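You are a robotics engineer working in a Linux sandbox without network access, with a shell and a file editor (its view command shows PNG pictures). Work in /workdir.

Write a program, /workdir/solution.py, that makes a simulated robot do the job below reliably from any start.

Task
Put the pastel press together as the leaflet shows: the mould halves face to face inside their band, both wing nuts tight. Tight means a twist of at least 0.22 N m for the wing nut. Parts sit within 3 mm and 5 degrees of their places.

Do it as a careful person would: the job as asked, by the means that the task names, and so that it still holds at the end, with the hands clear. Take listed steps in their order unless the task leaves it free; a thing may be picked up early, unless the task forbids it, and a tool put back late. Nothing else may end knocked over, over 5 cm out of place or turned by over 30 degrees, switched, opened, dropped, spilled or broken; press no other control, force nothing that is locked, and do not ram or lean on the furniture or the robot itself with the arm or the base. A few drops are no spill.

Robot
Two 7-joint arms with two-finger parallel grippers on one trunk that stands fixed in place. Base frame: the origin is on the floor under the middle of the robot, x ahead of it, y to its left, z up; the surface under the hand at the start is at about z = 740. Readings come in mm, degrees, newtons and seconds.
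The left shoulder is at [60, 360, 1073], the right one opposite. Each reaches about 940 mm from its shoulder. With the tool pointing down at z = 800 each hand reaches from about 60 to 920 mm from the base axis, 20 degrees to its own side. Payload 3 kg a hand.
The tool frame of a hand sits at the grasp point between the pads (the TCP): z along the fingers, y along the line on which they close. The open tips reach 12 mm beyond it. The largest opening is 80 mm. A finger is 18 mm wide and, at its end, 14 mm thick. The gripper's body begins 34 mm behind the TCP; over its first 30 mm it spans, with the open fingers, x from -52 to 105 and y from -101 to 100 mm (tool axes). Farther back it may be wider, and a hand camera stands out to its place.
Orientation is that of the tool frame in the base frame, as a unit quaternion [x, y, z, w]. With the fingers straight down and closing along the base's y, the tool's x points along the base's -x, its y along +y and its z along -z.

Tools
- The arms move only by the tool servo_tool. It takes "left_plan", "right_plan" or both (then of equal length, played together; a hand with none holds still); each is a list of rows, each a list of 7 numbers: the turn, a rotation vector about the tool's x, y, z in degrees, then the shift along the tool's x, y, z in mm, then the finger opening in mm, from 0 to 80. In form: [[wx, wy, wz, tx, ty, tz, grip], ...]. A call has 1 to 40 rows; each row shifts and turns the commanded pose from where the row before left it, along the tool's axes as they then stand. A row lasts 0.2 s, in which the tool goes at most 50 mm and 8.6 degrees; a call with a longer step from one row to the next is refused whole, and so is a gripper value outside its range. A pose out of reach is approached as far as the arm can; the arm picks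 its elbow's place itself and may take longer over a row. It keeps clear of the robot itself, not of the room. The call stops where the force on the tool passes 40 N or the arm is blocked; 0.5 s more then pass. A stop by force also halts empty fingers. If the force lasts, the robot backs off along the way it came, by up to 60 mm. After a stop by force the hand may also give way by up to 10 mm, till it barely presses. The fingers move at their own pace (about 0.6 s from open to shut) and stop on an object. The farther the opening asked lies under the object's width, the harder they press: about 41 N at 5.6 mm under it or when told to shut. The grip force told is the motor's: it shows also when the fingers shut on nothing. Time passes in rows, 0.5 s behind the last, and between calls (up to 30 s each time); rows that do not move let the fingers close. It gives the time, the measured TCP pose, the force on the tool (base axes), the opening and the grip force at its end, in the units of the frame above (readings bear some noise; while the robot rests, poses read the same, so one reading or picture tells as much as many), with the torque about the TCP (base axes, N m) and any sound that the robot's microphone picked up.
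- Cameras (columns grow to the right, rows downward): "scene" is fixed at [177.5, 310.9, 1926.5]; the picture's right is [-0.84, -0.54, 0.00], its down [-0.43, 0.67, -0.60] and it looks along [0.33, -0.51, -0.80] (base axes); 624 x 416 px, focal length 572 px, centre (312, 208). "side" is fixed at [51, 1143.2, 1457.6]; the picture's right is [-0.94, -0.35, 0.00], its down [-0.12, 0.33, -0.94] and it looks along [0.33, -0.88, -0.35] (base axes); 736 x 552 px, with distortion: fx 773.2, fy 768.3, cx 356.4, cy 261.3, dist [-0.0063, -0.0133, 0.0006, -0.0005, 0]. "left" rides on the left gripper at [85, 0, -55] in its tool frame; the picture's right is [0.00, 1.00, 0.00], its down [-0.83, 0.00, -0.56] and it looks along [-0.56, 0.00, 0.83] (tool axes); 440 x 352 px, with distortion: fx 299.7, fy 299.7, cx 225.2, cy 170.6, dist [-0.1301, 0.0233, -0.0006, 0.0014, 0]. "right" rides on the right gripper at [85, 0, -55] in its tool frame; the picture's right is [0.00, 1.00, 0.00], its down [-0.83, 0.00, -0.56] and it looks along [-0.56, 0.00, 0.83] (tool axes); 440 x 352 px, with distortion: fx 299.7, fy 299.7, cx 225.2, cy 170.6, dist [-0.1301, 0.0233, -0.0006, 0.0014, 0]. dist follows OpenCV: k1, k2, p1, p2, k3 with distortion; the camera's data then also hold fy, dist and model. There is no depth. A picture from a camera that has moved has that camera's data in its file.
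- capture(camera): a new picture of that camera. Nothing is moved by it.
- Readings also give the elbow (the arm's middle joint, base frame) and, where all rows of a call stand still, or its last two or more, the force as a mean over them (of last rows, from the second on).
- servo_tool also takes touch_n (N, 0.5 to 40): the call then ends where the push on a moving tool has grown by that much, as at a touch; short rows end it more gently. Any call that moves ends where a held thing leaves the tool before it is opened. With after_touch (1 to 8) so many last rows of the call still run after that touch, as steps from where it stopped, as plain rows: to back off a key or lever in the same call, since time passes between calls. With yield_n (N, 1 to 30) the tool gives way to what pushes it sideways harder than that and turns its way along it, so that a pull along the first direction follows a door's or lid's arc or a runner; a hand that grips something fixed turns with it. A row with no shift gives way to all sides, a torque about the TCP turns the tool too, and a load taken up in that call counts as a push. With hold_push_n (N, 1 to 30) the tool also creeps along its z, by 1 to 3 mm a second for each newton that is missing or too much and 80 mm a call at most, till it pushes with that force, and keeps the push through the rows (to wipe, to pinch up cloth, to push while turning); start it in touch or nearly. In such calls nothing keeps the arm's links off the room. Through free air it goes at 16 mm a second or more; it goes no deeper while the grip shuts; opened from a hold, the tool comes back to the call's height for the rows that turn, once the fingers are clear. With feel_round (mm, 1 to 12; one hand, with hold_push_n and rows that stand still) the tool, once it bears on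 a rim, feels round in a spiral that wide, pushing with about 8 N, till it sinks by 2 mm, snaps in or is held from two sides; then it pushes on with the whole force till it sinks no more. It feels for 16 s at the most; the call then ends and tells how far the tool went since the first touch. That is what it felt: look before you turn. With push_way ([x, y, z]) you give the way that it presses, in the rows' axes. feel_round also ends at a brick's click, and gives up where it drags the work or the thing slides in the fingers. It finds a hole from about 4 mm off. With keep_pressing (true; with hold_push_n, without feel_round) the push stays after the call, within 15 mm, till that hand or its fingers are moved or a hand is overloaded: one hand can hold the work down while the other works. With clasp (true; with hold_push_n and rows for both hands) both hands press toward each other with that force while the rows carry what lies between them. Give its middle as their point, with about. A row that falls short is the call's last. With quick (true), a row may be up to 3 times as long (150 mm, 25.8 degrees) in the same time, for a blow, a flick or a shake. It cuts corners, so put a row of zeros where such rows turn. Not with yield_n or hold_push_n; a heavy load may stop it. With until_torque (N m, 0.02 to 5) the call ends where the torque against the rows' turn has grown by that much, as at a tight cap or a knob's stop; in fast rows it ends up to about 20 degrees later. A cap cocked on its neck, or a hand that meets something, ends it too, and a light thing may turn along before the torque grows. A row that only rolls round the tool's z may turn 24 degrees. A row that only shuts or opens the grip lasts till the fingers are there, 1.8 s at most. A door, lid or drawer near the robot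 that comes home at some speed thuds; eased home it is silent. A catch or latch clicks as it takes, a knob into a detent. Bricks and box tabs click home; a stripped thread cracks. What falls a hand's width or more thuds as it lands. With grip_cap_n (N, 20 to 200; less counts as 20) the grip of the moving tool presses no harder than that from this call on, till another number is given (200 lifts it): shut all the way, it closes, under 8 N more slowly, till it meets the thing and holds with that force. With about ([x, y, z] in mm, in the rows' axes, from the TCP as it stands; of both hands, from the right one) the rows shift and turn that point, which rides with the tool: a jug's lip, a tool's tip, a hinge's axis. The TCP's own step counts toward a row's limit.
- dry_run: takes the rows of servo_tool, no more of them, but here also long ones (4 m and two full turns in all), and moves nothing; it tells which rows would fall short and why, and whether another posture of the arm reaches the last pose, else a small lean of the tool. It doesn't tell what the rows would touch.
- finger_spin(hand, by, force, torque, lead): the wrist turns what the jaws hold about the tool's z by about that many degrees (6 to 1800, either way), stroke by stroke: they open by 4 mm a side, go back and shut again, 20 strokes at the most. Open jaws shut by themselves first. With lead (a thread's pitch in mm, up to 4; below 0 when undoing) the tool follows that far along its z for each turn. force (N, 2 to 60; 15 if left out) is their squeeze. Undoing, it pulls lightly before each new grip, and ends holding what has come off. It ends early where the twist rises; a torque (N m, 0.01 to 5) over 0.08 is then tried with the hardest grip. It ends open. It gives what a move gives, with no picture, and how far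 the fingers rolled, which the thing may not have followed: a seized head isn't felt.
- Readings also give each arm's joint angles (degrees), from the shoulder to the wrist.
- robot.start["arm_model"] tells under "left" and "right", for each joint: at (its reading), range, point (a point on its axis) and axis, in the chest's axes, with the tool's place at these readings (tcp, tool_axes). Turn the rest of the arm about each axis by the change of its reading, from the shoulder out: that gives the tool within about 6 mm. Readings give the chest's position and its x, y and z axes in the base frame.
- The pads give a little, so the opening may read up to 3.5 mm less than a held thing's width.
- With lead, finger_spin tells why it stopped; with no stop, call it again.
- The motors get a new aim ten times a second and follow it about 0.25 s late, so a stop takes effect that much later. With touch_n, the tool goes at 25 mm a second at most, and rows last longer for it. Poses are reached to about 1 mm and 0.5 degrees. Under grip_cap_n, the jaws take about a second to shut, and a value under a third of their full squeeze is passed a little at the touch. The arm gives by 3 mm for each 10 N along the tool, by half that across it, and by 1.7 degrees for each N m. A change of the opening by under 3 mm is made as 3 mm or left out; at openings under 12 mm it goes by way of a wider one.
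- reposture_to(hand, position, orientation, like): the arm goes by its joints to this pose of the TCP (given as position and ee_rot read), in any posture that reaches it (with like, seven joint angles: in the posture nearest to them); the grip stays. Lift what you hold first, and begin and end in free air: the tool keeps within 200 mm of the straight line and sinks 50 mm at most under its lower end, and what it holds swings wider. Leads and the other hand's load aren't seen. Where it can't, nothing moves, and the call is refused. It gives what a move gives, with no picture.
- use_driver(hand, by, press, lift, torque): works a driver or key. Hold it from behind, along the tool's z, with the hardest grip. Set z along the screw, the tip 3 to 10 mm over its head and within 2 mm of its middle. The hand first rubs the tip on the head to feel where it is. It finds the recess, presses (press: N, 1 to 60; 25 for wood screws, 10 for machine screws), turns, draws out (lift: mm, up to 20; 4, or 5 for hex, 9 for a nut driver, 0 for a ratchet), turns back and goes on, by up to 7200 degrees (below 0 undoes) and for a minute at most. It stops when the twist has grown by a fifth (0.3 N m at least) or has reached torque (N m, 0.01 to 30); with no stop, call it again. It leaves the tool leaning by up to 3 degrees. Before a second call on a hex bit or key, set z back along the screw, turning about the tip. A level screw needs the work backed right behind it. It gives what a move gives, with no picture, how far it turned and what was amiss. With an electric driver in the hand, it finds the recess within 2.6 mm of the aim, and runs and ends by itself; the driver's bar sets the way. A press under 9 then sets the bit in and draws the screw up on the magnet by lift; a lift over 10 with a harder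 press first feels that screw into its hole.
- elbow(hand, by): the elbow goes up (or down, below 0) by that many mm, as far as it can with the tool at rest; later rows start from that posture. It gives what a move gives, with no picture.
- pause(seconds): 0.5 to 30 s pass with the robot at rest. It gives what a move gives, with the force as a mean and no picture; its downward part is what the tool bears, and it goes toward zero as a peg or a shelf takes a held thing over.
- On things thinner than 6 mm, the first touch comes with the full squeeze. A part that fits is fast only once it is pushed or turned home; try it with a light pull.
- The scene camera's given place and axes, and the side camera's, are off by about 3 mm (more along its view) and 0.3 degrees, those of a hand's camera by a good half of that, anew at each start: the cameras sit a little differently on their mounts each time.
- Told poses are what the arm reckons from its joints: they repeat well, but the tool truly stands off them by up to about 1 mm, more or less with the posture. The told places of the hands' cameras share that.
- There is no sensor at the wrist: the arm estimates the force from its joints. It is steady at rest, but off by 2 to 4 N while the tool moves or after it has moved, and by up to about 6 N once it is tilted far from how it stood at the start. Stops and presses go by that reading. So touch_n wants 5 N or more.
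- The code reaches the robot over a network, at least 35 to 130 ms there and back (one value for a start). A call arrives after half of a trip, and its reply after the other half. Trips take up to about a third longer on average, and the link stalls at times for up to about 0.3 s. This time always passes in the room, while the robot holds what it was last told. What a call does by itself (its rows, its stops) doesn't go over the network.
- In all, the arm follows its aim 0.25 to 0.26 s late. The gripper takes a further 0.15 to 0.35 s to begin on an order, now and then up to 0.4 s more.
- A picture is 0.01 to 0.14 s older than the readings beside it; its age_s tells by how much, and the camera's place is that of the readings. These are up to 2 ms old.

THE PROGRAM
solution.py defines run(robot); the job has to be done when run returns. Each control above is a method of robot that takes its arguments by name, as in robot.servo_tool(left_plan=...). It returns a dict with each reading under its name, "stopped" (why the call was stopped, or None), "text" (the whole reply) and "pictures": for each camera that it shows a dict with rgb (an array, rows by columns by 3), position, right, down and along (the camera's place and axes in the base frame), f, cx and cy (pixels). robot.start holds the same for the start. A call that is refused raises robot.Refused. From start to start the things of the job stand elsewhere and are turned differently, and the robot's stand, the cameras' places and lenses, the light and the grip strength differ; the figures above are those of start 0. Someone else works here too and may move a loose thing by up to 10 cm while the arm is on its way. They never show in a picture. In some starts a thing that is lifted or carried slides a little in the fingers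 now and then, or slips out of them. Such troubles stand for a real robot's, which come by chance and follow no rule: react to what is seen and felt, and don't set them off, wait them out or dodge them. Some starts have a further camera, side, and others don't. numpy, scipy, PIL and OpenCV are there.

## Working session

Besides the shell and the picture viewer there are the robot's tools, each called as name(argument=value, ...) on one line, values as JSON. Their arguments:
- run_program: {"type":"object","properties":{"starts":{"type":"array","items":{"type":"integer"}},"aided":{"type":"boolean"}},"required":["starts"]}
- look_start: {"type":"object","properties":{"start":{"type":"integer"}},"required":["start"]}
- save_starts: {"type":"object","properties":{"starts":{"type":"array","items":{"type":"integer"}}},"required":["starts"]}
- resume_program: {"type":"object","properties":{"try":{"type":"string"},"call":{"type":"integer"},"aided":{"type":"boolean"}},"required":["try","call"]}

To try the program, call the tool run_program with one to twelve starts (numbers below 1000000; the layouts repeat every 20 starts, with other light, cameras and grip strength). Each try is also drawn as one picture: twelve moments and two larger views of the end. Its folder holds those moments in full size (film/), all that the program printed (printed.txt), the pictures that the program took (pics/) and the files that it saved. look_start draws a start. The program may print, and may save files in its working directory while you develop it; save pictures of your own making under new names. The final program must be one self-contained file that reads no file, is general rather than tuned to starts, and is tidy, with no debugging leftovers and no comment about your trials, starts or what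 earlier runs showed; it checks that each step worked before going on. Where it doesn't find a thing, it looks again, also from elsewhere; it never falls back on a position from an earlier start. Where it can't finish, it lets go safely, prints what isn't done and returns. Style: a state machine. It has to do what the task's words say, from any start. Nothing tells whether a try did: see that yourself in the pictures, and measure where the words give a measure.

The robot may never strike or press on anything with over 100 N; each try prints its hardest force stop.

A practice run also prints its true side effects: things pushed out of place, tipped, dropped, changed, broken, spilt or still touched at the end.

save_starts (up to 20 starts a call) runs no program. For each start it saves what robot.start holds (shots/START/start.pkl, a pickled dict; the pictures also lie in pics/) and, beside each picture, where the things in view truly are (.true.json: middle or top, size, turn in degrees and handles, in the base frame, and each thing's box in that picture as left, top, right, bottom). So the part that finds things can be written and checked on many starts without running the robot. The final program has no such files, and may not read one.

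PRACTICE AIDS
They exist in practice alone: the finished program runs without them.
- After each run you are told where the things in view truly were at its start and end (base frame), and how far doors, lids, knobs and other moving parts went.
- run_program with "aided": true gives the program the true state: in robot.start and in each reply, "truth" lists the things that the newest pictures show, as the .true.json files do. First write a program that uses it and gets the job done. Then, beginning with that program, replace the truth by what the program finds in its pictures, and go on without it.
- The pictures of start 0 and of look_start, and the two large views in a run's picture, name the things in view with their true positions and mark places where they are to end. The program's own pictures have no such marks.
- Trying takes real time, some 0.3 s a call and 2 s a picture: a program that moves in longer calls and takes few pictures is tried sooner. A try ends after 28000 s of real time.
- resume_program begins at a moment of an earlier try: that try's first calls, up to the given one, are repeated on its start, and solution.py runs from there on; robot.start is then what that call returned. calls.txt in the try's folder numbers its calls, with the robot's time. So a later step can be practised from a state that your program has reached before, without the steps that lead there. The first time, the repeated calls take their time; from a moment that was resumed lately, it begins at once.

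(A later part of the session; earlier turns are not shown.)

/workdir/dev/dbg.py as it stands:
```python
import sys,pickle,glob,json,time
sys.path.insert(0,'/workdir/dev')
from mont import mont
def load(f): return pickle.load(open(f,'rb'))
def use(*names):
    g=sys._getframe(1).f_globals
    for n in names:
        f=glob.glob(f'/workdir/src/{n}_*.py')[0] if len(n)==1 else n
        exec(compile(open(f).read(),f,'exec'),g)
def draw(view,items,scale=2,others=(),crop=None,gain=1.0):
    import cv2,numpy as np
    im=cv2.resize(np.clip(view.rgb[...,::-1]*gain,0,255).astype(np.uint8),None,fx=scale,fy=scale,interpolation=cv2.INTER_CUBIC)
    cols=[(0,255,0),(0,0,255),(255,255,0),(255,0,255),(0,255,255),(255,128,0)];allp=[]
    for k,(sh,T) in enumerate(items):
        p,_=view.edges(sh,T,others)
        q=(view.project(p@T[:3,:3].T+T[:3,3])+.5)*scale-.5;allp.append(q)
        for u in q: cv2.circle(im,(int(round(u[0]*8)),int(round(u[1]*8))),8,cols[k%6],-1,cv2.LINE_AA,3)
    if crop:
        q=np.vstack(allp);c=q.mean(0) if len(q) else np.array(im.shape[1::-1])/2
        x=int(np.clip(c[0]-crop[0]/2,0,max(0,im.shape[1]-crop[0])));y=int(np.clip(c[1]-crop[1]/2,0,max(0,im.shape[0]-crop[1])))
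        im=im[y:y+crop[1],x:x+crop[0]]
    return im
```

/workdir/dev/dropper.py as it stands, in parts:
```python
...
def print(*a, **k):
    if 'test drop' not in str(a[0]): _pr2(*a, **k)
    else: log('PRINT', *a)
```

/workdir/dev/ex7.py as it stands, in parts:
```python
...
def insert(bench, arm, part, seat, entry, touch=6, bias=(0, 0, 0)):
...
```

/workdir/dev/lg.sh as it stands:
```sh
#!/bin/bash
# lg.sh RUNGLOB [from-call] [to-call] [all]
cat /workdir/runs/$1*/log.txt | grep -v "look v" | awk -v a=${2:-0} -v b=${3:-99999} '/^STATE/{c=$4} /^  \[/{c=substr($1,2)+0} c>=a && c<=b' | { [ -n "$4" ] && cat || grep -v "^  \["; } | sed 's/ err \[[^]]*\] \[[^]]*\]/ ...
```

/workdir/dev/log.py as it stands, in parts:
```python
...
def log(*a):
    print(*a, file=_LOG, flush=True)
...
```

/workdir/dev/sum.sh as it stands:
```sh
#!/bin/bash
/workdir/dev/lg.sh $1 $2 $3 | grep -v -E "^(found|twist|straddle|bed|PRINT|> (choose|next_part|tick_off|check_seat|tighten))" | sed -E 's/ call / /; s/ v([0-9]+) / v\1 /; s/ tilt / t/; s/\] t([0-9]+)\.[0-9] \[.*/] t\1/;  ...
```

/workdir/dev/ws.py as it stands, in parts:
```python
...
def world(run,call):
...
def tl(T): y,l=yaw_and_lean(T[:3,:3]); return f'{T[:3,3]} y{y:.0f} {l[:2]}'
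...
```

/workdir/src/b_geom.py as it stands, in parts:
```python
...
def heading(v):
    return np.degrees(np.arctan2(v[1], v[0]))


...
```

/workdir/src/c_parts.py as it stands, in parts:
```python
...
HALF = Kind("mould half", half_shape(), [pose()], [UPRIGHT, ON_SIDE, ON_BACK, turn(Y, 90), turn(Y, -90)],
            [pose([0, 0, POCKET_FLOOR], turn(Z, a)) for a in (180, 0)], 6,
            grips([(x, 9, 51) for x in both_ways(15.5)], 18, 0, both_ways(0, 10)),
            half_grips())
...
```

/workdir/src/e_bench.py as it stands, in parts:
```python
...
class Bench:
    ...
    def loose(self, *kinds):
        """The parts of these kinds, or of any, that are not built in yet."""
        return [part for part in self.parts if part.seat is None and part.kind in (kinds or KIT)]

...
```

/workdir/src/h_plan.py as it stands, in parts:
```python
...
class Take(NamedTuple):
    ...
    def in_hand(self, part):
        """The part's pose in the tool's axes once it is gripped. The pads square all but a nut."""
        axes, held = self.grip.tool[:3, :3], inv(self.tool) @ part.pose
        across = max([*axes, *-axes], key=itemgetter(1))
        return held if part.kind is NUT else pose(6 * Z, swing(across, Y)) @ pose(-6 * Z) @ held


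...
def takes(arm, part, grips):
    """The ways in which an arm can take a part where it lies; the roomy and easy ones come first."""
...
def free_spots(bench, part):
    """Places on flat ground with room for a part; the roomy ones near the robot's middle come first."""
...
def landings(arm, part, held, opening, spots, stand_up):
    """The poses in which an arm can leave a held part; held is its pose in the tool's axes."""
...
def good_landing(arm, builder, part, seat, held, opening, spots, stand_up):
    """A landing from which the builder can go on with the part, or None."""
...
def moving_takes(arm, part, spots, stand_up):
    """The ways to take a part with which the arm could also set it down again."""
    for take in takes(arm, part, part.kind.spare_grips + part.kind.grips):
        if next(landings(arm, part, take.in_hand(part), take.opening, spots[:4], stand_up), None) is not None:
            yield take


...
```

run_program(starts=[28,29,30,31,32,33])

```text
start 28: the program ran to its end; ended at 1453 s after 600 calls; force stops 0; side effects: none; picture: runs/028_start28/film.png
truly, at the start (base frame, mm): mould half middle [814.0, 108.0, 781.0], turned -100.0 degrees; mould half middle [703.0, 166.0, 781.0], turned -60.0 degrees; steel mould band middle [546.0, 79.0, 760.0], turned -166.0 degrees; red plunger guide middle [588.0, -200.0, 764.0], turned -90.0 degrees; beech plunger middle [660.0, -254.0, 776.0], turned 176.0 degrees; beech plunger middle [594.0, -496.0, 776.0], turned 74.0 degrees; beech plunger middle [554.0, -562.0, 776.0], turned 148.0 degrees; black press bar middle [654.0, -490.0, 758.0], turned -80.0 degrees; wing nut middle [522.0, -260.0, 760.0], turned -58.0 degrees; wing nut middle [500.0, -424.0, 749.0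], turned -66.0 degrees; press board middle [673.0, -200.0, 752.0], turned -90.0 degrees
truly, at the end (base frame, mm): mould half middle [722.0, -200.0, 789.0], turned 90.0 degrees; mould half middle [744.0, -200.0, 789.0], turned -90.0 degrees; steel mould band middle [733.0, -200.0, 794.0], turned -90.0 degrees; red plunger guide middle [733.0, -200.0, 824.0], turned 90.0 degrees; beech plunger middle [733.0, -168.0, 819.0], turned 92.0 degrees; beech plunger middle [733.0, -199.0, 819.0], turned -12.0 degrees; beech plunger middle [733.0, -230.0, 819.0], turned 53.0 degrees; black press bar middle [734.0, -200.0, 852.0], turned 90.0 degrees; wing nut middle [733.0, -130.0, 870.0], turned -12.0 degrees; wing nut middle [733.0, -270.0, 870.0], turned 54.0 degrees
done

start 29: the program ran to its end; ended at 1652 s after 677 calls; force stops 0; side effects: none; picture: runs/028_start29/film.png
truly, at the start (base frame, mm): mould half middle [790.0, 34.0, 781.0], turned 100.0 degrees; mould half middle [697.0, 95.0, 781.0], turned 30.0 degrees; steel mould band middle [571.0, 29.0, 760.0], turned -18.0 degrees; red plunger guide middle [588.0, -250.0, 764.0], turned -90.0 degrees; beech plunger middle [814.0, -349.0, 776.0], turned -115.0 degrees; beech plunger middle [781.0, -745.0, 751.0], turned -21.0 degrees; beech plunger middle [643.0, -643.0, 765.0], turned 0.0 degrees; black press bar middle [619.0, -551.0, 758.0], turned -171.0 degrees; wing nut middle [537.0, -385.0, 760.0], turned 104.0 degrees; wing nut middle [544.0, -464.0, 760.0], turned -74.0 degrees; blue painting t-shirt middle [953.0, -73.0, 784.0], its own corners (two of the hem, then the upper outer ends) [[1047.0, -65.0, 744.0], [943.0, -91.0, 742.0], [1034.0, 56.0, 752.0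], [1022.0, -132.0, 741.0]], the middle of its top edge [843.0, -41.0, 745.0], 12% lying open; press bed middle [733.0, -250.0, 812.0], turned -90.0 degrees; press board middle [673.0, -250.0, 752.0], turned -90.0 degrees
truly, at the end (base frame, mm): mould half middle [722.0, -250.0, 789.0], turned 90.0 degrees; mould half middle [744.0, -250.0, 789.0], turned -90.0 degrees; steel mould band middle [733.0, -250.0, 794.0], turned 90.0 degrees; red plunger guide middle [734.0, -251.0, 824.0], turned 90.0 degrees; beech plunger middle [734.0, -220.0, 819.0], turned 161.0 degrees; beech plunger middle [733.0, -282.0, 819.0], turned -5.0 degrees; beech plunger middle [733.0, -251.0, 819.0], turned -96.0 degrees; black press bar middle [733.0, -250.0, 852.0], turned 89.0 degrees; wing nut middle [733.0, -181.0, 870.0], turned -4.0 degrees; wing nut middle [733.0, -321.0, 870.0], turned -119.0 degrees
done

start 30: the program ran to its end; ended at 1431 s after 584 calls; force stops 0; side effects: none; picture: runs/028_start30/film.png
truly, at the start (base frame, mm): mould half middle [657.0, 75.0, 781.0], turned -95.0 degrees; mould half middle [744.0, 118.0, 781.0], turned -152.0 degrees; steel mould band middle [585.0, 57.0, 760.0], turned 85.0 degrees; red plunger guide middle [588.0, -200.0, 764.0], turned -90.0 degrees; beech plunger middle [663.0, -404.0, 776.0], turned 53.0 degrees; beech plunger middle [791.0, -483.0, 776.0], turned -101.0 degrees; beech plunger middle [581.0, -438.0, 776.0], turned -153.0 degrees; black press bar middle [709.0, -511.0, 758.0], turned -87.0 degrees; wing nut middle [499.0, -242.0, 749.0], turned -48.0 degrees; wing nut middle [639.0, -471.0, 760.0], turned -17.0 degrees; press board middle [673.0, -200.0, 752.0],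 turned -90.0 degrees; press bed middle [733.0, -200.0, 812.0], turned -90.0 degrees; blue painting t-shirt middle [953.0, -22.0, 784.0], its own corners (two of the hem, then the upper outer ends) [[1047.0, -14.0, 744.0], [943.0, -40.0, 742.0], [1034.0, 107.0, 752.0], [1022.0, -82.0, 741.0]], the middle of its top edge [843.0, 10.0, 745.0], 12% lying open; press leaflet middle [943.0, -415.0, 873.0], turned -91.0 degrees
truly, at the end (base frame, mm): mould half middle [722.0, -200.0, 789.0], turned 90.0 degrees; mould half middle [745.0, -200.0, 789.0], turned -90.0 degrees; steel mould band middle [734.0, -200.0, 794.0], turned 90.0 degrees; red plunger guide middle [733.0, -199.0, 824.0], turned 90.0 degrees; beech plunger middle [734.0, -168.0, 819.0], turned -34.0 degrees; beech plunger middle [734.0, -230.0, 819.0], turned 168.0 degrees; beech plunger middle [734.0, -199.0, 819.0], turned 109.0 degrees; black press bar middle [734.0, -201.0, 852.0], turned 90.0 degrees; wing nut middle [733.0, -130.0, 870.0], turned 170.0 degrees; wing nut middle [733.0, -270.0, 870.0], turned 57.0 degrees
done

start 31: the program ran to its end; ended at 1636 s after 654 calls; force stops 0; side effects: none; picture: runs/028_start31/film.png
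truly, at the start (base frame, mm): mould half middle [798.0, 120.0, 781.0], turned -112.0 degrees; mould half middle [656.0, 62.0, 781.0], turned -113.0 degrees; steel mould band middle [487.0, 52.0, 757.0], turned 139.0 degrees; red plunger guide middle [588.0, -200.0, 764.0], turned -90.0 degrees; beech plunger middle [637.0, -279.0, 776.0], turned 106.0 degrees; beech plunger middle [861.0, -192.0, 751.0], turned 46.0 degrees; beech plunger middle [618.0, -495.0, 776.0], turned 174.0 degrees; black press bar middle [703.0, -518.0, 758.0], turned 67.0 degrees; wing nut middle [533.0, -278.0, 760.0], turned -153.0 degrees; wing nut middle [581.0, -437.0, 760.0], turned -25.0 degrees; press board middle [673.0, -200.0, 752.0], turned -90.0 degrees
truly, at the end (base frame, mm): mould half middle [743.0, -200.0, 789.0], turned -90.0 degrees; mould half middle [721.0, -200.0, 789.0], turned 90.0 degrees; steel mould band middle [732.0, -201.0, 794.0], turned -90.0 degrees; red plunger guide middle [732.0, -200.0, 824.0], turned 89.0 degrees; beech plunger middle [733.0, -169.0, 819.0], turned 19.0 degrees; beech plunger middle [732.0, -231.0, 819.0], turned 39.0 degrees; beech plunger middle [732.0, -200.0, 819.0], turned 78.0 degrees; black press bar middle [733.0, -200.0, 852.0], turned -90.0 degrees; wing nut middle [733.0, -131.0, 870.0], turned -9.0 degrees; wing nut middle [732.0, -271.0, 870.0], turned -121.0 degrees
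setback in set_down: there is no clear way
done

start 32: the program ran to its end; ended at 1356 s after 565 calls; force stops 0; side effects: none; picture: runs/028_start32/film.png
truly, at the start (base frame, mm): mould half middle [783.0, 166.0, 781.0], turned -23.0 degrees; mould half middle [662.0, 93.0, 781.0], turned -90.0 degrees; steel mould band middle [511.0, 70.0, 760.0], turned -141.0 degrees; red plunger guide middle [588.0, -200.0, 764.0], turned -90.0 degrees; beech plunger middle [770.0, -342.0, 776.0], turned 71.0 degrees; beech plunger middle [786.0, -589.0, 765.0], turned -111.0 degrees; beech plunger middle [570.0, -571.0, 776.0], turned -109.0 degrees; black press bar middle [681.0, -534.0, 758.0], turned -61.0 degrees; wing nut middle [553.0, -372.0, 760.0], turned -172.0 degrees; wing nut middle [495.0, -539.0, 751.0], turned 88.0 degrees; press board middle [673.0, -200.0, 752.0], turned -90.0 degrees; press bed middle [733.0, -200.0, 812.0], turned -90.0 degrees
truly, at the end (base frame, mm): mould half middle [744.0, -200.0, 789.0], turned -90.0 degrees; mould half middle [722.0, -200.0, 789.0], turned 90.0 degrees; steel mould band middle [733.0, -201.0, 794.0], turned -90.0 degrees; red plunger guide middle [733.0, -200.0, 824.0], turned 90.0 degrees; beech plunger middle [733.0, -169.0, 819.0], turned -5.0 degrees; beech plunger middle [733.0, -200.0, 819.0], turned 164.0 degrees; beech plunger middle [733.0, -231.0, 819.0], turned 167.0 degrees; black press bar middle [734.0, -200.0, 852.0], turned 90.0 degrees; wing nut middle [733.0, -271.0, 870.0], turned -159.0 degrees; wing nut middle [733.0, -131.0, 870.0], turned 171.0 degrees
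done

start 33: the program ran to its end; ended at 1851 s after 742 calls; force stops 0; side effects: none; picture: runs/028_start33/film.png
truly, at the start (base frame, mm): mould half middle [771.0, 165.0, 781.0], turned -180.0 degrees; mould half middle [727.0, 91.0, 781.0], turned -63.0 degrees; steel mould band middle [487.0, 60.0, 757.0], turned -19.0 degrees; red plunger guide middle [588.0, -200.0, 764.0], turned -90.0 degrees; beech plunger middle [760.0, -53.0, 776.0], turned 151.0 degrees; beech plunger middle [524.0, -492.0, 776.0], turned 129.0 degrees; beech plunger middle [544.0, -570.0, 776.0], turned 12.0 degrees; black press bar middle [692.0, -494.0, 758.0], turned 101.0 degrees; wing nut middle [499.0, -350.0, 748.0], turned -130.0 degrees; wing nut middle [601.0, -575.0, 760.0], turned 39.0 degrees; blue painting t-shirt middle [953.0, -22.0, 784.0], its own corners (two of the hem, then the upper outer ends) [[1047.0, -14.0, 744.0], [943.0, -40.0, 742.0], [1034.0, 107.0, 752.0], [1022.0, -82.0, 741.0]], the middle of its top edge [843.0, 10.0, 745.0], 12% lying open; press bed middle [733.0, -200.0, 812.0], turned -90.0 degrees; press board middle [673.0, -200.0, 752.0], turned -90.0 degrees
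truly, at the end (base frame, mm): mould half middle [744.0, -200.0, 789.0], turned -90.0 degrees; mould half middle [721.0, -200.0, 789.0], turned 90.0 degrees; steel mould band middle [733.0, -200.0, 794.0], turned 90.0 degrees; red plunger guide middle [733.0, -199.0, 824.0], turned 90.0 degrees; beech plunger middle [732.0, -169.0, 819.0], turned 45.0 degrees; beech plunger middle [732.0, -199.0, 819.0], turned 41.0 degrees; beech plunger middle [733.0, -230.0, 819.0], turned -82.0 degrees; black press bar middle [732.0, -200.0, 852.0], turned -90.0 degrees; wing nut middle [733.0, -130.0, 870.0], turned -16.0 degrees; wing nut middle [733.0, -270.0, 870.0], turned -127.0 degrees
setback in set_down: the left arm didn't get there: stopped in row 13 (left hand): the held thing left the tool; the commanded pose is now the measured one
setback in build_in: the band doesn't go in
setback in set_down: the right arm didn't get there: stopped in row 5 (right hand): the held thing left the tool; the commanded pose is now the measured one
done
```

run_program(starts=[34,35,36,37,38,39])

```text
start 34: the program ran to its end; ended at 2199 s after 851 calls; force stops 1, the hardest at 40 N; side effects: none; picture: runs/029_start34/film.png
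truly, at the start (base frame, mm): mould half middle [792.0, 63.0, 781.0], turned -138.0 degrees; mould half middle [675.0, -4.0, 781.0], turned -147.0 degrees; steel mould band middle [556.0, -4.0, 760.0], turned 26.0 degrees; red plunger guide middle [588.0, -300.0, 764.0], turned -90.0 degrees; beech plunger middle [604.0, -419.0, 776.0], turned -157.0 degrees; beech plunger middle [756.0, -617.0, 776.0], turned -108.0 degrees; beech plunger middle [488.0, -646.0, 751.0], turned 96.0 degrees; black press bar middle [682.0, -686.0, 756.0], turned 168.0 degrees; wing nut middle [523.0, -463.0, 760.0], turned 76.0 degrees; wing nut middle [565.0, -695.0, 749.0], turned -116.0 degrees; press board middle [673.0, -300.0, 752.0], turned -90.0 degrees; press bed middle [733.0, -300.0, 812.0], turned -90.0 degrees; blue painting t-shirt middle [953.0, -122.0, 784.0], its own corners (two of the hem, then the upper outer ends) [[1047.0, -114.0, 744.0], [943.0, -140.0, 742.0], [1034.0, 7.0, 752.0], [1022.0, -182.0, 741.0]], the middle of its top edge [843.0, -90.0, 745.0], 12% lying open
truly, at the end (base frame, mm): mould half middle [746.0, -300.0, 789.0], turned -91.0 degrees; mould half middle [723.0, -300.0, 789.0], turned 89.0 degrees; steel mould band middle [735.0, -300.0, 794.0], turned 89.0 degrees; red plunger guide middle [734.0, -300.0, 824.0], turned 90.0 degrees; beech plunger middle [734.0, -269.0, 819.0], turned 116.0 degrees; beech plunger middle [735.0, -299.0, 819.0], turned 163.0 degrees; beech plunger middle [734.0, -330.0, 819.0], turned 49.0 degrees; black press bar middle [734.0, -300.0, 852.0], turned -91.0 degrees; wing nut middle [735.0, -230.0, 870.0], turned 8.0 degrees; wing nut middle [733.0, -370.0, 870.0], turned -40.0 degrees
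setback in build_in: the right arm didn't get there: stopped in row 18 (right hand): the held thing left the tool; the commanded pose is now the measured one
setback in start_thread: row 1 steps farther than a row can; nothing moved
setback in set_down: the right arm didn't get there: stopped in row 6 (right hand): the held thing left the tool; the commanded pose is now the measured one
setback in recover: the wing nut isn't in the fingers as it should be
setback in set_down: the right arm didn't get there: stopped in row 15 (right hand): the held thing left the tool; the commanded pose is now the measured one
done

start 35: the program ran to its end; ended at 549 s after 258 calls; force stops 0; side effects: none; picture: runs/029_start35/film.png
truly, at the start (base frame, mm): mould half middle [792.0, 35.0, 781.0], turned 137.0 degrees; mould half middle [769.0, 164.0, 781.0], turned -19.0 degrees; steel mould band middle [536.0, 84.0, 760.0], turned -134.0 degrees; red plunger guide middle [588.0, -200.0, 764.0], turned -90.0 degrees; beech plunger middle [622.0, -383.0, 776.0], turned -62.0 degrees; beech plunger middle [815.0, -465.0, 776.0], turned -114.0 degrees; beech plunger middle [806.0, -590.0, 765.0], turned 174.0 degrees; black press bar middle [673.0, -501.0, 758.0], turned -75.0 degrees; wing nut middle [500.0, -262.0, 749.0], turned -101.0 degrees; wing nut middle [519.0, -570.0, 760.0], turned -161.0 degrees; press board middle [673.0, -200.0, 752.0], turned -90.0 degrees; press bed middle [733.0, -200.0, 812.0], turned -90.0 degrees
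truly, at the end (base frame, mm): mould half middle [721.0, -200.0, 789.0], turned 89.0 degrees; mould half middle [744.0, -200.0, 789.0], turned -90.0 degrees; steel mould band middle [733.0, -200.0, 794.0], turned -90.0 degrees; red plunger guide middle [732.0, -200.0, 824.0], turned 89.0 degrees; beech plunger middle [733.0, -169.0, 819.0], turned -156.0 degrees; beech plunger middle [732.0, -201.0, 819.0], turned 161.0 degrees; beech plunger middle [806.0, -590.0, 765.0], turned 174.0 degrees; black press bar middle [673.0, -501.0, 758.0], turned -75.0 degrees; wing nut middle [500.0, -260.0, 749.0], turned -100.0 degrees; wing nut middle [521.0, -569.0, 760.0], turned -161.0 degrees
setback in locate: the right arm didn't get there: out of reach
setback in locate: the right arm didn't get there: out of reach
setback in locate: the right arm didn't get there: out of reach
setback in locate: the right arm didn't get there: out of reach
setback in locate: the right arm didn't get there: out of reach
setback in locate: the right arm didn't get there: out of reach
setback in locate: the right arm didn't get there: out of reach
setback in locate: the right arm didn't get there: out of reach
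setback in locate: the right arm didn't get there: out of reach
setback in locate: the right arm didn't get there: out of reach
setback in locate: the right arm didn't get there: out of reach
setback in locate: the right arm didn't get there: out of reach
setback in locate: the right arm didn't get there: out of reach
setback in locate: the right arm didn't get there: out of reach
setback in locate: the right arm didn't get there: out of reach
setback in locate: the right arm didn't get there: out of reach
setback in locate: the right arm didn't get there: out of reach
not done: a plunger is not in its place
not done: a bar is not in its place
not done: a wing nut is not in its place
not done: a wing nut is not in its place
not done: the wing nuts are not both proved tight

start 36: the program ran to its end; ended at 1651 s after 628 calls; force stops 0; side effects: none; picture: runs/029_start36/film.png
truly, at the start (base frame, mm): mould half middle [747.0, 88.0, 781.0], turned -97.0 degrees; mould half middle [627.0, 16.0, 781.0], turned 33.0 degrees; steel mould band middle [493.0, 26.0, 757.0], turned 168.0 degrees; red plunger guide middle [588.0, -250.0, 764.0], turned -90.0 degrees; beech plunger middle [657.0, -342.0, 776.0], turned -97.0 degrees; beech plunger middle [791.0, -627.0, 776.0], turned -5.0 degrees; beech plunger middle [705.0, -624.0, 776.0], turned 36.0 degrees; black press bar middle [683.0, -505.0, 758.0], turned -90.0 degrees; wing nut middle [501.0, -318.0, 749.0], turned -16.0 degrees; wing nut middle [630.0, -568.0, 760.0], turned -88.0 degrees; press bed middle [733.0, -250.0, 812.0], turned -90.0 degrees; press board middle [673.0, -250.0, 752.0], turned -90.0 degrees; blue painting t-shirt middle [953.0, -72.0, 784.0], its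 own corners (two of the hem, then the upper outer ends) [[1047.0, -64.0, 744.0], [943.0, -90.0, 742.0], [1034.0, 57.0, 752.0], [1022.0, -132.0, 741.0]], the middle of its top edge [843.0, -40.0, 745.0], 12% lying open
truly, at the end (base frame, mm): mould half middle [745.0, -250.0, 789.0], turned -90.0 degrees; mould half middle [723.0, -250.0, 789.0], turned 90.0 degrees; steel mould band middle [734.0, -250.0, 794.0], turned -90.0 degrees; red plunger guide middle [734.0, -249.0, 824.0], turned 90.0 degrees; beech plunger middle [734.0, -218.0, 819.0], turned 178.0 degrees; beech plunger middle [734.0, -280.0, 819.0], turned -92.0 degrees; beech plunger middle [734.0, -249.0, 819.0], turned -50.0 degrees; black press bar middle [734.0, -251.0, 852.0], turned 90.0 degrees; wing nut middle [733.0, -180.0, 870.0], turned 0.0 degrees; wing nut middle [733.0, -320.0, 870.0], turned 60.0 degrees
done

start 37: the program ran to its end; ended at 1283 s after 520 calls; force stops 0; side effects: none; picture: runs/029_start37/film.png
truly, at the start (base frame, mm): mould half middle [714.0, 167.0, 781.0], turned 20.0 degrees; mould half middle [718.0, 56.0, 781.0], turned 16.0 degrees; steel mould band middle [499.0, 80.0, 758.0], turned -2.0 degrees; red plunger guide middle [588.0, -200.0, 764.0], turned -90.0 degrees; beech plunger middle [627.0, -319.0, 776.0], turned 49.0 degrees; beech plunger middle [756.0, -590.0, 765.0], turned -162.0 degrees; beech plunger middle [675.0, -529.0, 776.0], turned 15.0 degrees; black press bar middle [512.0, -530.0, 758.0], turned -17.0 degrees; wing nut middle [524.0, -361.0, 760.0], turned -19.0 degrees; wing nut middle [733.0, -521.0, 760.0], turned 69.0 degrees; press board middle [673.0, -200.0, 752.0], turned -90.0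 degrees; press bed middle [733.0, -200.0, 812.0], turned -90.0 degrees
truly, at the end (base frame, mm): mould half middle [744.0, -199.0, 789.0], turned -90.0 degrees; mould half middle [722.0, -199.0, 789.0], turned 90.0 degrees; steel mould band middle [733.0, -200.0, 794.0], turned 90.0 degrees; red plunger guide middle [733.0, -199.0, 824.0], turned 90.0 degrees; beech plunger middle [733.0, -168.0, 819.0], turned -47.0 degrees; beech plunger middle [733.0, -230.0, 819.0], turned 111.0 degrees; beech plunger middle [733.0, -199.0, 819.0], turned -75.0 degrees; black press bar middle [734.0, -200.0, 852.0], turned 90.0 degrees; wing nut middle [733.0, -130.0, 870.0], turned -21.0 degrees; wing nut middle [733.0, -270.0, 870.0], turned 135.0 degrees
done

start 38: the program ran to its end; ended at 1533 s after 618 calls; force stops 0; side effects: none; picture: runs/029_start38/film.png
truly, at the start (base frame, mm): mould half middle [853.0, -12.0, 781.0], turned 97.0 degrees; mould half middle [748.0, 70.0, 781.0], turned -111.0 degrees; steel mould band middle [555.0, 23.0, 759.0], turned 176.0 degrees; red plunger guide middle [638.0, -250.0, 764.0], turned -90.0 degrees; beech plunger middle [724.0, -381.0, 776.0], turned -155.0 degrees; beech plunger middle [599.0, -527.0, 776.0], turned 43.0 degrees; beech plunger middle [805.0, -599.0, 776.0], turned 149.0 degrees; black press bar middle [730.0, -545.0, 758.0], turned -111.0 degrees; wing nut middle [558.0, -349.0, 750.0], turned 62.0 degrees; wing nut middle [570.0, -598.0, 760.0], turned -151.0 degrees
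truly, at the end (base frame, mm): mould half middle [772.0, -250.0, 789.0], turned 90.0 degrees; mould half middle [794.0, -250.0, 789.0], turned -89.0 degrees; steel mould band middle [783.0, -251.0, 794.0], turned -90.0 degrees; red plunger guide middle [783.0, -250.0, 824.0], turned 90.0 degrees; beech plunger middle [783.0, -219.0, 819.0], turned 118.0 degrees; beech plunger middle [783.0, -250.0, 819.0], turned -54.0 degrees; beech plunger middle [784.0, -281.0, 819.0], turned 56.0 degrees; black press bar middle [783.0, -249.0, 852.0], turned 90.0 degrees; wing nut middle [783.0, -180.0, 870.0], turned -46.0 degrees; wing nut middle [783.0, -320.0, 870.0], turned 11.0 degrees
done

start 39: the program ran to its end; ended at 292 s after 114 calls; force stops 0; side effects: none; picture: runs/029_start39/film.png
truly, at the start (base frame, mm): mould half middle [784.0, 70.0, 781.0], turned -90.0 degrees; mould half middle [640.0, 66.0, 781.0], turned 93.0 degrees; steel mould band middle [527.0, 66.0, 760.0], turned -177.0 degrees; red plunger guide middle [588.0, -200.0, 764.0], turned -90.0 degrees; beech plunger middle [642.0, -313.0, 776.0], turned -47.0 degrees; beech plunger middle [747.0, -487.0, 776.0], turned -68.0 degrees; beech plunger middle [590.0, -559.0, 776.0], turned 134.0 degrees; black press bar middle [591.0, -464.0, 758.0], turned 32.0 degrees; wing nut middle [541.0, -366.0, 760.0], turned -30.0 degrees; wing nut middle [746.0, -543.0, 760.0], turned -161.0 degrees; press board middle [673.0, -200.0, 752.0], turned -90.0 degrees; press bed middle [733.0, -200.0, 812.0], turned -90.0 degrees
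truly, at the end (base frame, mm): mould half middle [784.0, 70.0, 781.0], turned -90.0 degrees; mould half middle [640.0, 66.0, 781.0], turned 93.0 degrees; steel mould band middle [527.0, 66.0, 760.0], turned -177.0 degrees; red plunger guide middle [588.0, -200.0, 764.0], turned -90.0 degrees; beech plunger middle [642.0, -313.0, 776.0], turned -47.0 degrees; beech plunger middle [747.0, -487.0, 776.0], turned -68.0 degrees; beech plunger middle [590.0, -559.0, 776.0], turned 134.0 degrees; black press bar middle [591.0, -464.0, 758.0], turned 32.0 degrees; wing nut middle [541.0, -366.0, 760.0], turned -30.0 degrees; wing nut middle [746.0, -543.0, 760.0], turned -161.0 degrees
setback in push: there is no way to get at the mould half
setback in push: there is no way to get at the mould half
setback in push: there is no way to get at the mould half
setback in push: there is no way to get at the mould half
setback in push: there is no way to get at the mould half
setback in push: there is no way to get at the mould half
setback in push: there is no way to get at the mould half
setback in push: there is no way to get at the mould half
setback in push: there is no way to get at the mould half
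setback in push: there is no way to get at the mould half
setback in push: there is no way to get at the mould half
setback in push: there is no way to get at the mould half
setback in push: there is no way to get at the mould half
setback in push: there is no way to get at the mould half
setback in push: there is no way to get at the mould half
setback in push: there is no way to get at the mould half
setback in push: there is no way to get at the mould half
not done: a mould half is not in its place
not done: a mould half is not in its place
not done: a band is not in its place
not done: a guide is not in its place
not done: a plunger is not in its place
not done: a plunger is not in its place
not done: a plunger is not in its place
not done: a bar is not in its place
not done: a wing nut is not in its place
not done: a wing nut is not in its place
not done: the wing nuts are not both proved tight
```

```bash
cd /workdir; for s in 31 33; do echo == $s; dev/sum.sh 028_start$s | head -40; done; for s in 28 29 30 31 32 33; do dev/lg.sh 028_start$s | grep twist | tail -4 | awk '{printf "%s ", $2}'; echo; done
```

```text
== 31

> survey 0  
L 28 plunger 62 v14 [0 104 -3] t83 > pick 32 67 h72t83 > set_down 43 !('there is no clear way') > recover 43 h71t82 
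L 51 half 72 v19 [-266 -84 -0] t0 > pick 55 66 h76t0 > build_in 64 h75t0 seat 69 v23 [-0 -0 7] t0 
L 74 half 74 v25 [-323 55 -0] t0 > pick 78 71 h72t0 > set_down 88 h76t0 
L 94 half 74 v30 [-181 -112 -1] t0 > pick 99 69 h78t0 > build_in 108 h80t0 seat 79 v34 [0 19 15] t0 > join 117 seat 71 v35 [-0 -0 7] t0 
L 131 band 68 v37 [-253 -243 -3] t7 > pick 135 58 h61t7 > build_in 145 h58t0 seat 75 v41 [0 -0 34] t0 
L 153 guide 75 v43 [-0 -145 7] t0 > pick 157 77 h86t0 > build_in 166 h80t0 seat 89 v47 [0 0 68] t0 
L 174 plunger 70 v49 [78 -96 0] t0 > pick 178 65 h74t0 > build_in 187 h76t0 seat 62 v53 [-30 -0 43] t0 
L 195 plunger 60 v55 [294 -116 0] t0 > pick 199 59 h62t0 > build_in 208 h67t0 seat 62 v59 [0 0 42] t0 
L 218 plunger 72 v61 [157 -114 6] t83 > pick 222 69 h51t80 > set_down 231 h59t3 
L 238 plunger 63 v66 [140 -131 0] t0 > pick 242 62 h75t0 > build_in 251 h74t0 seat 62 v70 [31 -0 42] t0 
L 259 bar 80 v72 [318 -31 -1] t0 > pick 263 76 h29t0 > build_in 272 h39t1 seat 62 v76 [0 -0 93] t0 
L 280 nut 77 v78 [87 -192 7] t90 > pick 284 76 h80t90 > set_down 295 h77t16 
L 302 nut 69 v83 [-3 -183 -1] t0 > pick 307 65 h74t0 > build_in 316 h79t0 > start_thread 322 seat 79 v87 [-70 -0 115] t0 
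L 326 nut 73 v89 [226 -145 7] t90 > pick 330 73 h76t89 > set_down 339 h77t17 
L 346 nut 66 v94 [3 -183 -1] t0 > pick 350 61 h71t0 > build_in 359 h81t0 > start_thread 365 seat 82 v98 [69 0 114] t0 > run_down 369 nut > finish 653 nut 

== 33

> survey 0  
L 28 half 80 v14 [-286 -15 -0] t0 > pick 32 81 h78t0 > set_down 42 !("the held thing left the tool > recover 43 
L 44 half 69 v18 [-203 -89 -0] t0 > pick 49 69 h69t0 > build_in 58 h78t0 seat 70 v22 [0 0 7] t0 
L 66 half 77 v24 [-376 37 -0] t0 > pick 71 72 h75t0 > set_down 80 h83t0 
L 86 half 77 v29 [-181 -110 -0] t0 > pick 91 72 h79t0 > build_in 100 h79t0 seat 77 v33 [0 19 15] t0 > join 108 seat 55 v34 [-0 0 8] t0 
L 122 band 64 v36 [-259 -246 -4] t7 > pick 126 57 h58t6 > build_in 136 h58t0 h55t3 h58t3 h60t3 !("the band doesn't go in") > recover 172 h56t2 
L 179 band 64 v45 [-170 -85 -0] t0 > pick 183 64 h62t0 > build_in 192 h64t0 h61t4 h60t3 h58t2 seat 80 v52 [0 0 34] t0 
L 226 guide 78 v54 [-0 -144 7] t0 > pick 230 83 h88t0 > build_in 239 h84t0 seat 87 v58 [0 -0 68] t0 
L 248 plunger 61 v60 [-146 26 0] t0 > pick 252 67 h66t0 > build_in 261 h73t0 seat 55 v64 [-29 -0 43] t0 
L 272 plunger 64 v66 [292 -207 1] t0 > pick 276 62 h73t0 > build_in 285 h76t0 seat 60 v70 [-0 -0 44] t0 
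L 293 plunger 63 v72 [371 -187 1] t0 > pick 297 68 h55t0 > build_in 306 h69t0 seat 58 v76 [30 0 43] t0 
L 314 bar 75 v78 [294 -39 -0] t0 > pick 318 74 h42t0 > build_in 327 h32t0 seat 56 v82 [-1 -0 92] t0 
L 335 nut 76 v84 [158 -225 -0] t96 > push 339 
L 345 nut 77 v86 [154 -263 2] t120 > pick 350 68 h63t119 > set_down 359 h77t90 
L 366 nut 76 v91 [2 -172 8] t90 > pick 370 72 h73t89 > set_down 379 h75t17 
L 386 nut 71 v96 [-2 -185 -0] t0 > pick 390 66 h72t0 > build_in 399 h77t0 > start_thread 405 seat 78 v100 [-70 0 115] t0 
L 409 nut 71 v102 [364 -137 8] t90 > pick 413 78 h76t89 > set_down 422 !("the held thing left the tool > recover 423 
L 424 nut 68 v106 [394 -155 -2] t90 
L 429 nut 75 v108 [394 -155 -2] t90 > push 433 
L 438 nut 67 v110 [410 -192 2] t120 > push 442 
L 447 nut 72 v112 [411 -235 2] t120 > pick 451 69 h74t119 > set_down 460 h72t89 
L 466 nut 77 v117 [-8 -176 8] t90 > pick 470 72 h77t89 > set_down 479 h77t17 
L 486 nut 66 v122 [2 -182 -0] t0 > pick 490 64 h71t0 > build_in 499 h81t0 > start_thread 505 seat 81 v126 [69 0 115] t0 > run_down 509 nut > finish 741 nut 

27 56 58 45 
31 49 62 40 
3 49 89 75 
23 61 68 56 
20 40 55 70 
40 32 59 41 
```

```bash
cd /workdir && grep -n "out of reach" -m2 -B7 -A4 runs/029_start35/log.txt | grep -v "look v" | grep -v PRINT | cut -c1-420 | sed 's/  */ /g'; echo; echo == 39; dev/lg.sh 029_start39 0 45; echo == 34;  dev/sum.sh 029_start34 | tail -22
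```

```text
345-STATE tick_off call 221 plunger
347-STATE next_part call 221 plunger
348-STATE locate call 221 plunger
349- [222] r n28 -> [ 810.5 -591. 842.6] yaw 0.00 lean [ 0.23 -8.38] err [ 0. 0.24 -0.47] [ 0.23 -0.38 0.02] F [ 0. -2.6 -1.9] Tq [0.38 0.02 0.02] gap 79.6 q [-163 -76 117 65 71 67 -43] 
351- [224] r n22 -> [ 795. -608. 840.3] yaw -95.11 lean [ 4.21 -3.92] err [3. 4.84 1.03] [-2.47 -2.94 24.69] F [-0.6 2.1 -1.9] Tq [-0.22 0.17 -0.09] gap 79.6 q [-164 -92 91 61 97 88 50] 
352:SETBACK locate Setback("the right arm didn't get there: out of reach")
354-STATE recover call 224 plunger
355- [225] r n6 -> [ 792.2 -610.9 884.8] yaw -95.11 lean [ 4.21 -3.92] err [ 0.27 0.4 -0.27] [0. 0. 0.] F [ 0.1 -0.7 -4.1] Tq [ 0.29 0.11 -0.19] gap 79.6 q [-164 -86 93 62 91 90 50] 
356-STATE next_part call 225 plunger
357-STATE locate call 225 plunger

== 39
> survey call 0 
found mould half 79 v12 [-269.9 41.8 0.8] tilt 0.0
found mould half 62 v12 [-266.0 -80.4 0.9] tilt 0.0
found band 60 v12 [-266.1 -204.4 0.2] tilt 0.0
found guide 62 v12 [-0.0 -144.6 8.2] tilt 0.0
found plunger 71 v12 [112.8 -91.4 1.4] tilt 0.0
found plunger 70 v12 [287.0 13.0 1.3] tilt 0.0
found plunger 65 v12 [358.3 -144.0 1.7] tilt 0.0
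found bar 76 v12 [263.7 -142.9 0.4] tilt 0.0
found wing nut 74 v12 [155.6 -186.5 9.9] tilt 88.0
found wing nut 70 v12 [354.6 15.5 9.6] tilt 91.8
> next_part call 28 
> locate call 28 mould half
locate 79 v14 [-270.2 41.5 -0.2] tilt 0.0
> choose call 32 mould half
> push call 32 mould half
SETBACK push Setback('there is no way to get at the mould half')
PRINT setback in push: there is no way to get at the mould half
> recover call 32 mould half
> next_part call 33 mould half
> locate call 33 mould half
locate 77 v16 [-270.1 41.7 -0.3] tilt 0.0
> choose call 37 mould half
> push call 37 mould half
SETBACK push Setback('there is no way to get at the mould half')
PRINT setback in push: there is no way to get at the mould half
> recover call 37 mould half
> next_part call 38 mould half
> locate call 38 mould half
locate 77 v18 [-270.1 41.6 -0.2] tilt 0.0
> choose call 42 mould half
> push call 42 mould half
SETBACK push Setback('there is no way to get at the mould half')
PRINT setback in push: there is no way to get at the mould half
> recover call 42 mould half
> next_part call 43 mould half
> locate call 43 mould half
== 34
L 260 nut 71 v73 [161 -221 7] t90 > pick 264 72 h72t89 > set_down 274 h73t17 
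L 281 nut 70 v78 [-2 -183 -1] t0 > pick 285 66 h73t0 > build_in 294 !("the held thing left the tool > recover 295 
L 296 nut 58 v82 [-26 -64 8] t90 
L 300 nut 75 v84 [-26 -64 7] t90 > push 304 
L 309 nut 23 v86 [-1 -50 2] t120 > search 313 search 52 v90 [5 -84 8] t90 
L 321 nut 68 v92 [4 -83 8] t90 > push 325 
L 330 nut 64 v94 [-32 -94 7] t90 > push 334 
L 339 nut 70 v96 [0 -112 7] t90 > pick 343 69 h70t89 > set_down 352 h73t17 
L 359 nut 68 v101 [-3 -184 -0] t0 > pick 363 66 h71t0 > build_in 372 h64t16 > start_thread 379 SETBACK start_thread Refused('row 1 steps farther than a row can; nothing moved') > recover 380 h44t26 
L 388 nut 70 v107 [-4 -184 -1] t0 > pick 392 67 h71t0 > build_in 401 h77t0 > start_thread 408 seat 76 v111 [-70 0 115] t0 
L 412 nut 66 v113 [402 -153 -2] t90 > push 416 
L 421 nut 69 v115 [414 -187 1] t120 > push 425 
L 430 nut 73 v117 [415 -229 1] t120 > pick 434 67 h71t119 > set_down 443 !("the held thing left the tool > recover 444 h13t90 !("the nut isn't in the fingers as it should be") > recover 447 
L 448 nut 23 v122 [-44 -141 -0] t90 > search 452 search 33 v126 [39 -141 0] t90 
> survey 460 nut 
L 486 nut 75 v139 [412 -229 -3] t90 > pick 490 74 h79t89 > set_down 499 !("the held thing left the tool > recover 500 
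L 501 nut 71 v143 [229 -229 -3] t90 
L 505 nut 70 v145 [229 -228 -2] t90 > push 509 
L 514 nut 73 v147 [225 -266 1] t120 > pick 519 67 h68t119 > set_down 528 h74t90 
L 534 nut 74 v152 [-6 -174 8] t90 > pick 538 73 h78t89 > set_down 547 h76t17 
L 554 nut 68 v157 [2 -182 -0] t0 > pick 558 67 h72t0 > build_in 567 h81t0 > start_thread 574 seat 80 v161 [69 0 114] t0 > run_down 578 nut > finish 850 nut 
```

```bash
cd /workdir && cat > tmp/q.py <<'E'
import re,glob,sys,numpy as np
for f in sorted(glob.glob('runs/02[2-9]_*/log.txt')+glob.glob('runs/03*/log.txt')):
    Q={'l':[],'r':[]}
    for l in open(f):
        m=re.match(r'  \[(\d+)\] ([lr]) n.*-> \[([^\]]*)\].* q \[([^\]]*)\]',l)
        if m: Q[m[2]].append([int(m[1])]+list(map(int,m[4].split()))+list(map(float,m[3].split())))
    out=f.split('/')[1]
    for s in 'lr':
        q=np.array(Q[s])
        if len(q)==0: continue
        k=np.flatnonzero(np.abs(q[:,3])>80)
        out+=f' {s} max|q3| {np.abs(q[:,3]).max():.0f}'
        if len(k): out+=f' n{len(k)} @{q[k[0],0]:.0f} {q[k[0]-1,[1,2,3,8,9,10]].astype(int)}->{q[k[0],[1,2,3,8,9,10]].astype(int)}'
    print(re.sub(r' +',' ',out))
E
python3 tmp/q.py; python3 - <<'E'
import pickle
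s=pickle.load(open('/workdir/shots/0/start.pkl','rb'))
print(s['arm_model']['right']['range'])
E
```

```text
022_start20
022_start21
022_start23
023_start20 l max|q3| 8 r max|q3| 115 n42 @122 [ 2 25 4 587 -299 802]->[ 74 99 -98 642 -301 897]
023_start22 l max|q3| 8 r max|q3| 103 n7 @87 [ 21 45 -8 761 -185 864]->[ 62 90 -93 756 -192 889]
024_start24 l max|q3| 20 r max|q3| 141 n65 @95 [ -81 -21 44 419 -618 1031]->[-118 -59 128 699 -6 882]
024_start25 l max|q3| 9 r max|q3| 79
024_start26 l max|q3| 17 r max|q3| 38
024_start27 l max|q3| 20 r max|q3| 57
024_start41 l max|q3| 11 r max|q3| 41
024_start43 l max|q3| 8 r max|q3| 54
025_start24 r max|q3| 133 n162 @4 [-124 -73 70 419 -619 1030]->[-122 -63 113 743 -213 893]
026_start24 r max|q3| 133 n8 @4 [-122 -65 112 744 -211 891]->[-122 -63 113 743 -213 893]
027_start27 l max|q3| 142 n20 @101 [-20 53 48 628 13 836]->[-132 37 142 420 298 1031] r max|q3| 58
028_start28 l max|q3| 43 r max|q3| 70
028_start29 l max|q3| 36 r max|q3| 61
028_start30 l max|q3| 7 r max|q3| 55
028_start31 l max|q3| 18 r max|q3| 74
028_start32 l max|q3| 16 r max|q3| 71
028_start33 l max|q3| 24 r max|q3| 61
029_start34 l max|q3| 10 r max|q3| 66
029_start35 l max|q3| 23 r max|q3| 164 n131 @93 [ -79 -20 42 419 -620 1030]->[-113 -45 136 629 -17 884]
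029_start36 l max|q3| 9 r max|q3| 56
029_start37 l max|q3| 6 r max|q3| 49
029_start38 l max|q3| 51 r max|q3| 54
029_start39 l max|q3| 6 r max|q3| 48
[[-164.0, 164.0], [-99.0, 99.0], [-164.0, 164.0], [6.0, 174.0], [-164.0, 164.0], [-33.0, 179.0], [-209.0, 119.0]]
```

```bash
cd /workdir && cat dev/ws.py dev/drop.py; ls runs/029_start39/state*
```

```text
import sys; sys.path.insert(0,'/workdir/dev')
from dbg import *
use('a','b','c','d','e','f','g','h','i')
np.set_printoptions(precision=1, suppress=True, linewidth=200)
K={k.name:k for k in KIT+[BED,LEAFLET]}
class Rb: Refused=KeyError
def world(run,call):
    d=glob.glob(f'/workdir/runs/{run}*')[0]; S=load(sorted(glob.glob(f'{d}/state_{call:04d}_*.pkl'))[-1])
    r=Rb(); r.start=load(f'/workdir/shots/{int(d.split("start")[-1])%20}/start.pkl'); r.start.update(S['start']); job=Job(r); B=job.bench
    for n,T,seat in S['parts']:
        p=Part(K[n],T); p.seat=seat; B.parts.append(p)
    B.bed=[p for p in B.parts if p.kind is BED][0]
    for a,m in zip(job.arms,S['arms']): a.mount,a.offset,a.opening=m
    job.steps=job.steps[len(job.steps)-S['steps']:]; job.part=None if S['part'] is None else B.parts[S['part']]
    return job
def tl(T): y,l=yaw_and_lean(T[:3,:3]); return f'{T[:3,3]} y{y:.0f} {l[:2]}'
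def put(arm,T): arm.tool=arm.aim=T; arm.joints=arm.kin.posture(T)
import sys; sys.path.insert(0,'/workdir/dev')
from ws import *
def states(run):
    return sorted(glob.glob(f'/workdir/runs/{run}*/state_*_choose.pkl'))
def job_for(run,kindname,nth=0):
    k=0
    for f in states(run):
        S=load(f)
        if S['parts'][S['part']][0]==kindname and S['steps']==len([s for kk in KIT[KIT.index(K[kindname]):] for s in kk.seats])-nth:
            return world(run,int(f.split('state_')[1][:4]))
def simulate(job,most=7):
    part,B=job.part,job.bench; r=''
    for it in range(most):
        job.misses=0; st=job.choose().__name__
        if st=='pick':
            t=job.take
            if job.stand_up is None: return r+' OK',True
            T=good_landing(t.arm,job.right,part,job.seat,t.in_hand(part),t.opening,free_spots(B,part),job.stand_up)
            r+=f" {t.arm.side[0]}{'U' if job.stand_up else 'S'}{angle(t.tool[:3,2],-Z):.0f}>{angle((T@inv(t.in_hand(part)))[:3,2],-Z):.0f}"
            part.pose=stood(B,part.kind,T) if job.stand_up else T
        elif st=='push':
            p=shove(job.arms,part)
            if p is None: return r+' STUCK',False
            way=unit((p[2]-p[1])[:3,3]); r+=f' P{heading(way):.0f}'
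            part.pose=B.resting(part.kind.shape,part.pose[:3,:3],part.middle+40*way)
        else: return r+' '+st,True
    return r+' LOOP',False
if __name__=='__main__':
    run,kn,nth,n=sys.argv[1],sys.argv[2],int(sys.argv[3]),int(sys.argv[4]); region=eval(sys.argv[5]); sts=eval(sys.argv[6]); rng=np.random.default_rng(int(sys.argv[7]) if len(sys.argv)>7 else 0)
    for i in range(n):
        job=job_for(run,kn,nth); part,B=job.part,job.bench; shape=part.kind.shape
        for _ in range(2000):
            si=rng.choice(sts); R=turn(Z,rng.uniform(0,360))@part.kind.stances[si]; xy=[rng.uniform(*region[:2]),rng.uniform(*region[2:]),0]
            T=B.resting(shape,R,apply(B.bed.pose,xy))
            if clearance([(shape,shifted(T,1.5*Z))],B.obstacles(part))>1: break
        part.pose=T; t0=time.time(); r,ok=simulate(job)
        print(f"s{si} ({xy[0]:.0f},{xy[1]:.0f}) y{heading(R[:,0]):.0f}{r} {time.time()-t0:.0f}s",flush=True)
runs/029_start39/state_0028_locate.pkl
runs/029_start39/state_0028_next_part.pkl
runs/029_start39/state_0032_choose.pkl
runs/029_start39/state_0033_locate.pkl
runs/029_start39/state_0033_next_part.pkl
runs/029_start39/state_0037_choose.pkl
runs/029_start39/state_0038_locate.pkl
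runs/029_start39/state_0038_next_part.pkl
runs/029_start39/state_0042_choose.pkl
runs/029_start39/state_0043_locate.pkl
runs/029_start39/state_0043_next_part.pkl
runs/029_start39/state_0047_choose.pkl
runs/029_start39/state_0048_locate.pkl
runs/029_start39/state_0048_next_part.pkl
runs/029_start39/state_0052_choose.pkl
runs/029_start39/state_0053_locate.pkl
runs/029_start39/state_0053_next_part.pkl
runs/029_start39/state_0057_choose.pkl
runs/029_start39/state_0058_locate.pkl
runs/029_start39/state_0058_next_part.pkl
runs/029_start39/state_0062_choose.pkl
runs/029_start39/state_0063_locate.pkl
runs/029_start39/state_0063_next_part.pkl
runs/029_start39/state_0067_choose.pkl
runs/029_start39/state_0068_locate.pkl
runs/029_start39/state_0068_next_part.pkl
runs/029_start39/state_0072_choose.pkl
runs/029_start39/state_0073_locate.pkl
runs/029_start39/state_0073_next_part.pkl
runs/029_start39/state_0077_choose.pkl
runs/029_start39/state_0078_locate.pkl
runs/029_start39/state_0078_next_part.pkl
runs/029_start39/state_0082_choose.pkl
runs/029_start39/state_0083_locate.pkl
runs/029_start39/state_0083_next_part.pkl
runs/029_start39/state_0087_choose.pkl
runs/029_start39/state_0088_locate.pkl
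runs/029_start39/state_0088_next_part.pkl
runs/029_start39/state_0092_choose.pkl
runs/029_start39/state_0093_locate.pkl
runs/029_start39/state_0093_next_part.pkl
runs/029_start39/state_0097_choose.pkl
runs/029_start39/state_0098_locate.pkl
runs/029_start39/state_0098_next_part.pkl
runs/029_start39/state_0102_choose.pkl
runs/029_start39/state_0103_locate.pkl
runs/029_start39/state_0103_next_part.pkl
runs/029_start39/state_0107_choose.pkl
runs/029_start39/state_0108_locate.pkl
runs/029_start39/state_0108_next_part.pkl
runs/029_start39/state_0112_choose.pkl
```

```bash
cd /workdir && cat > tmp/x.py <<'E'
import sys; sys.path.insert(0,'/workdir/dev')
from ws import *
job=world('029_start39',32); B=job.bench; part=job.part
print(tl(part.pose), [ (p.middle) for p in B.loose(HALF)])
spots=free_spots(B,part); print(len(spots))
for arm in job.arms:
    tk=list(takes(arm,part,part.kind.spare_grips+part.kind.grips)); print(arm.side,len(tk))
    near = sorted(spots, key=lambda spot: np.linalg.norm(spot - arm.kin.shoulder))
    mt=list(itertools.islice(moving_takes(arm,part,near,True),12))
    for t in mt:
        L=list(itertools.islice(landings(arm,part,t.in_hand(part),t.opening,spots,True),400))
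        g=good_landing(arm,job.right,part,job.seat,t.in_hand(part),t.opening,spots,True)
        print(tl(t.tool),t.cost,len(L),g is not None, sorted({int(round(heading(T[:3,0]))) for T in L[:40]}))
E
python3 tmp/x.py
```

```text
[773.3  70.2 751. ] y-10 [137.9 115.7] [array([784.3,  70.2, 781. ]), array([640.3,  65.1, 782.2])]
0
right 26
left 153
```

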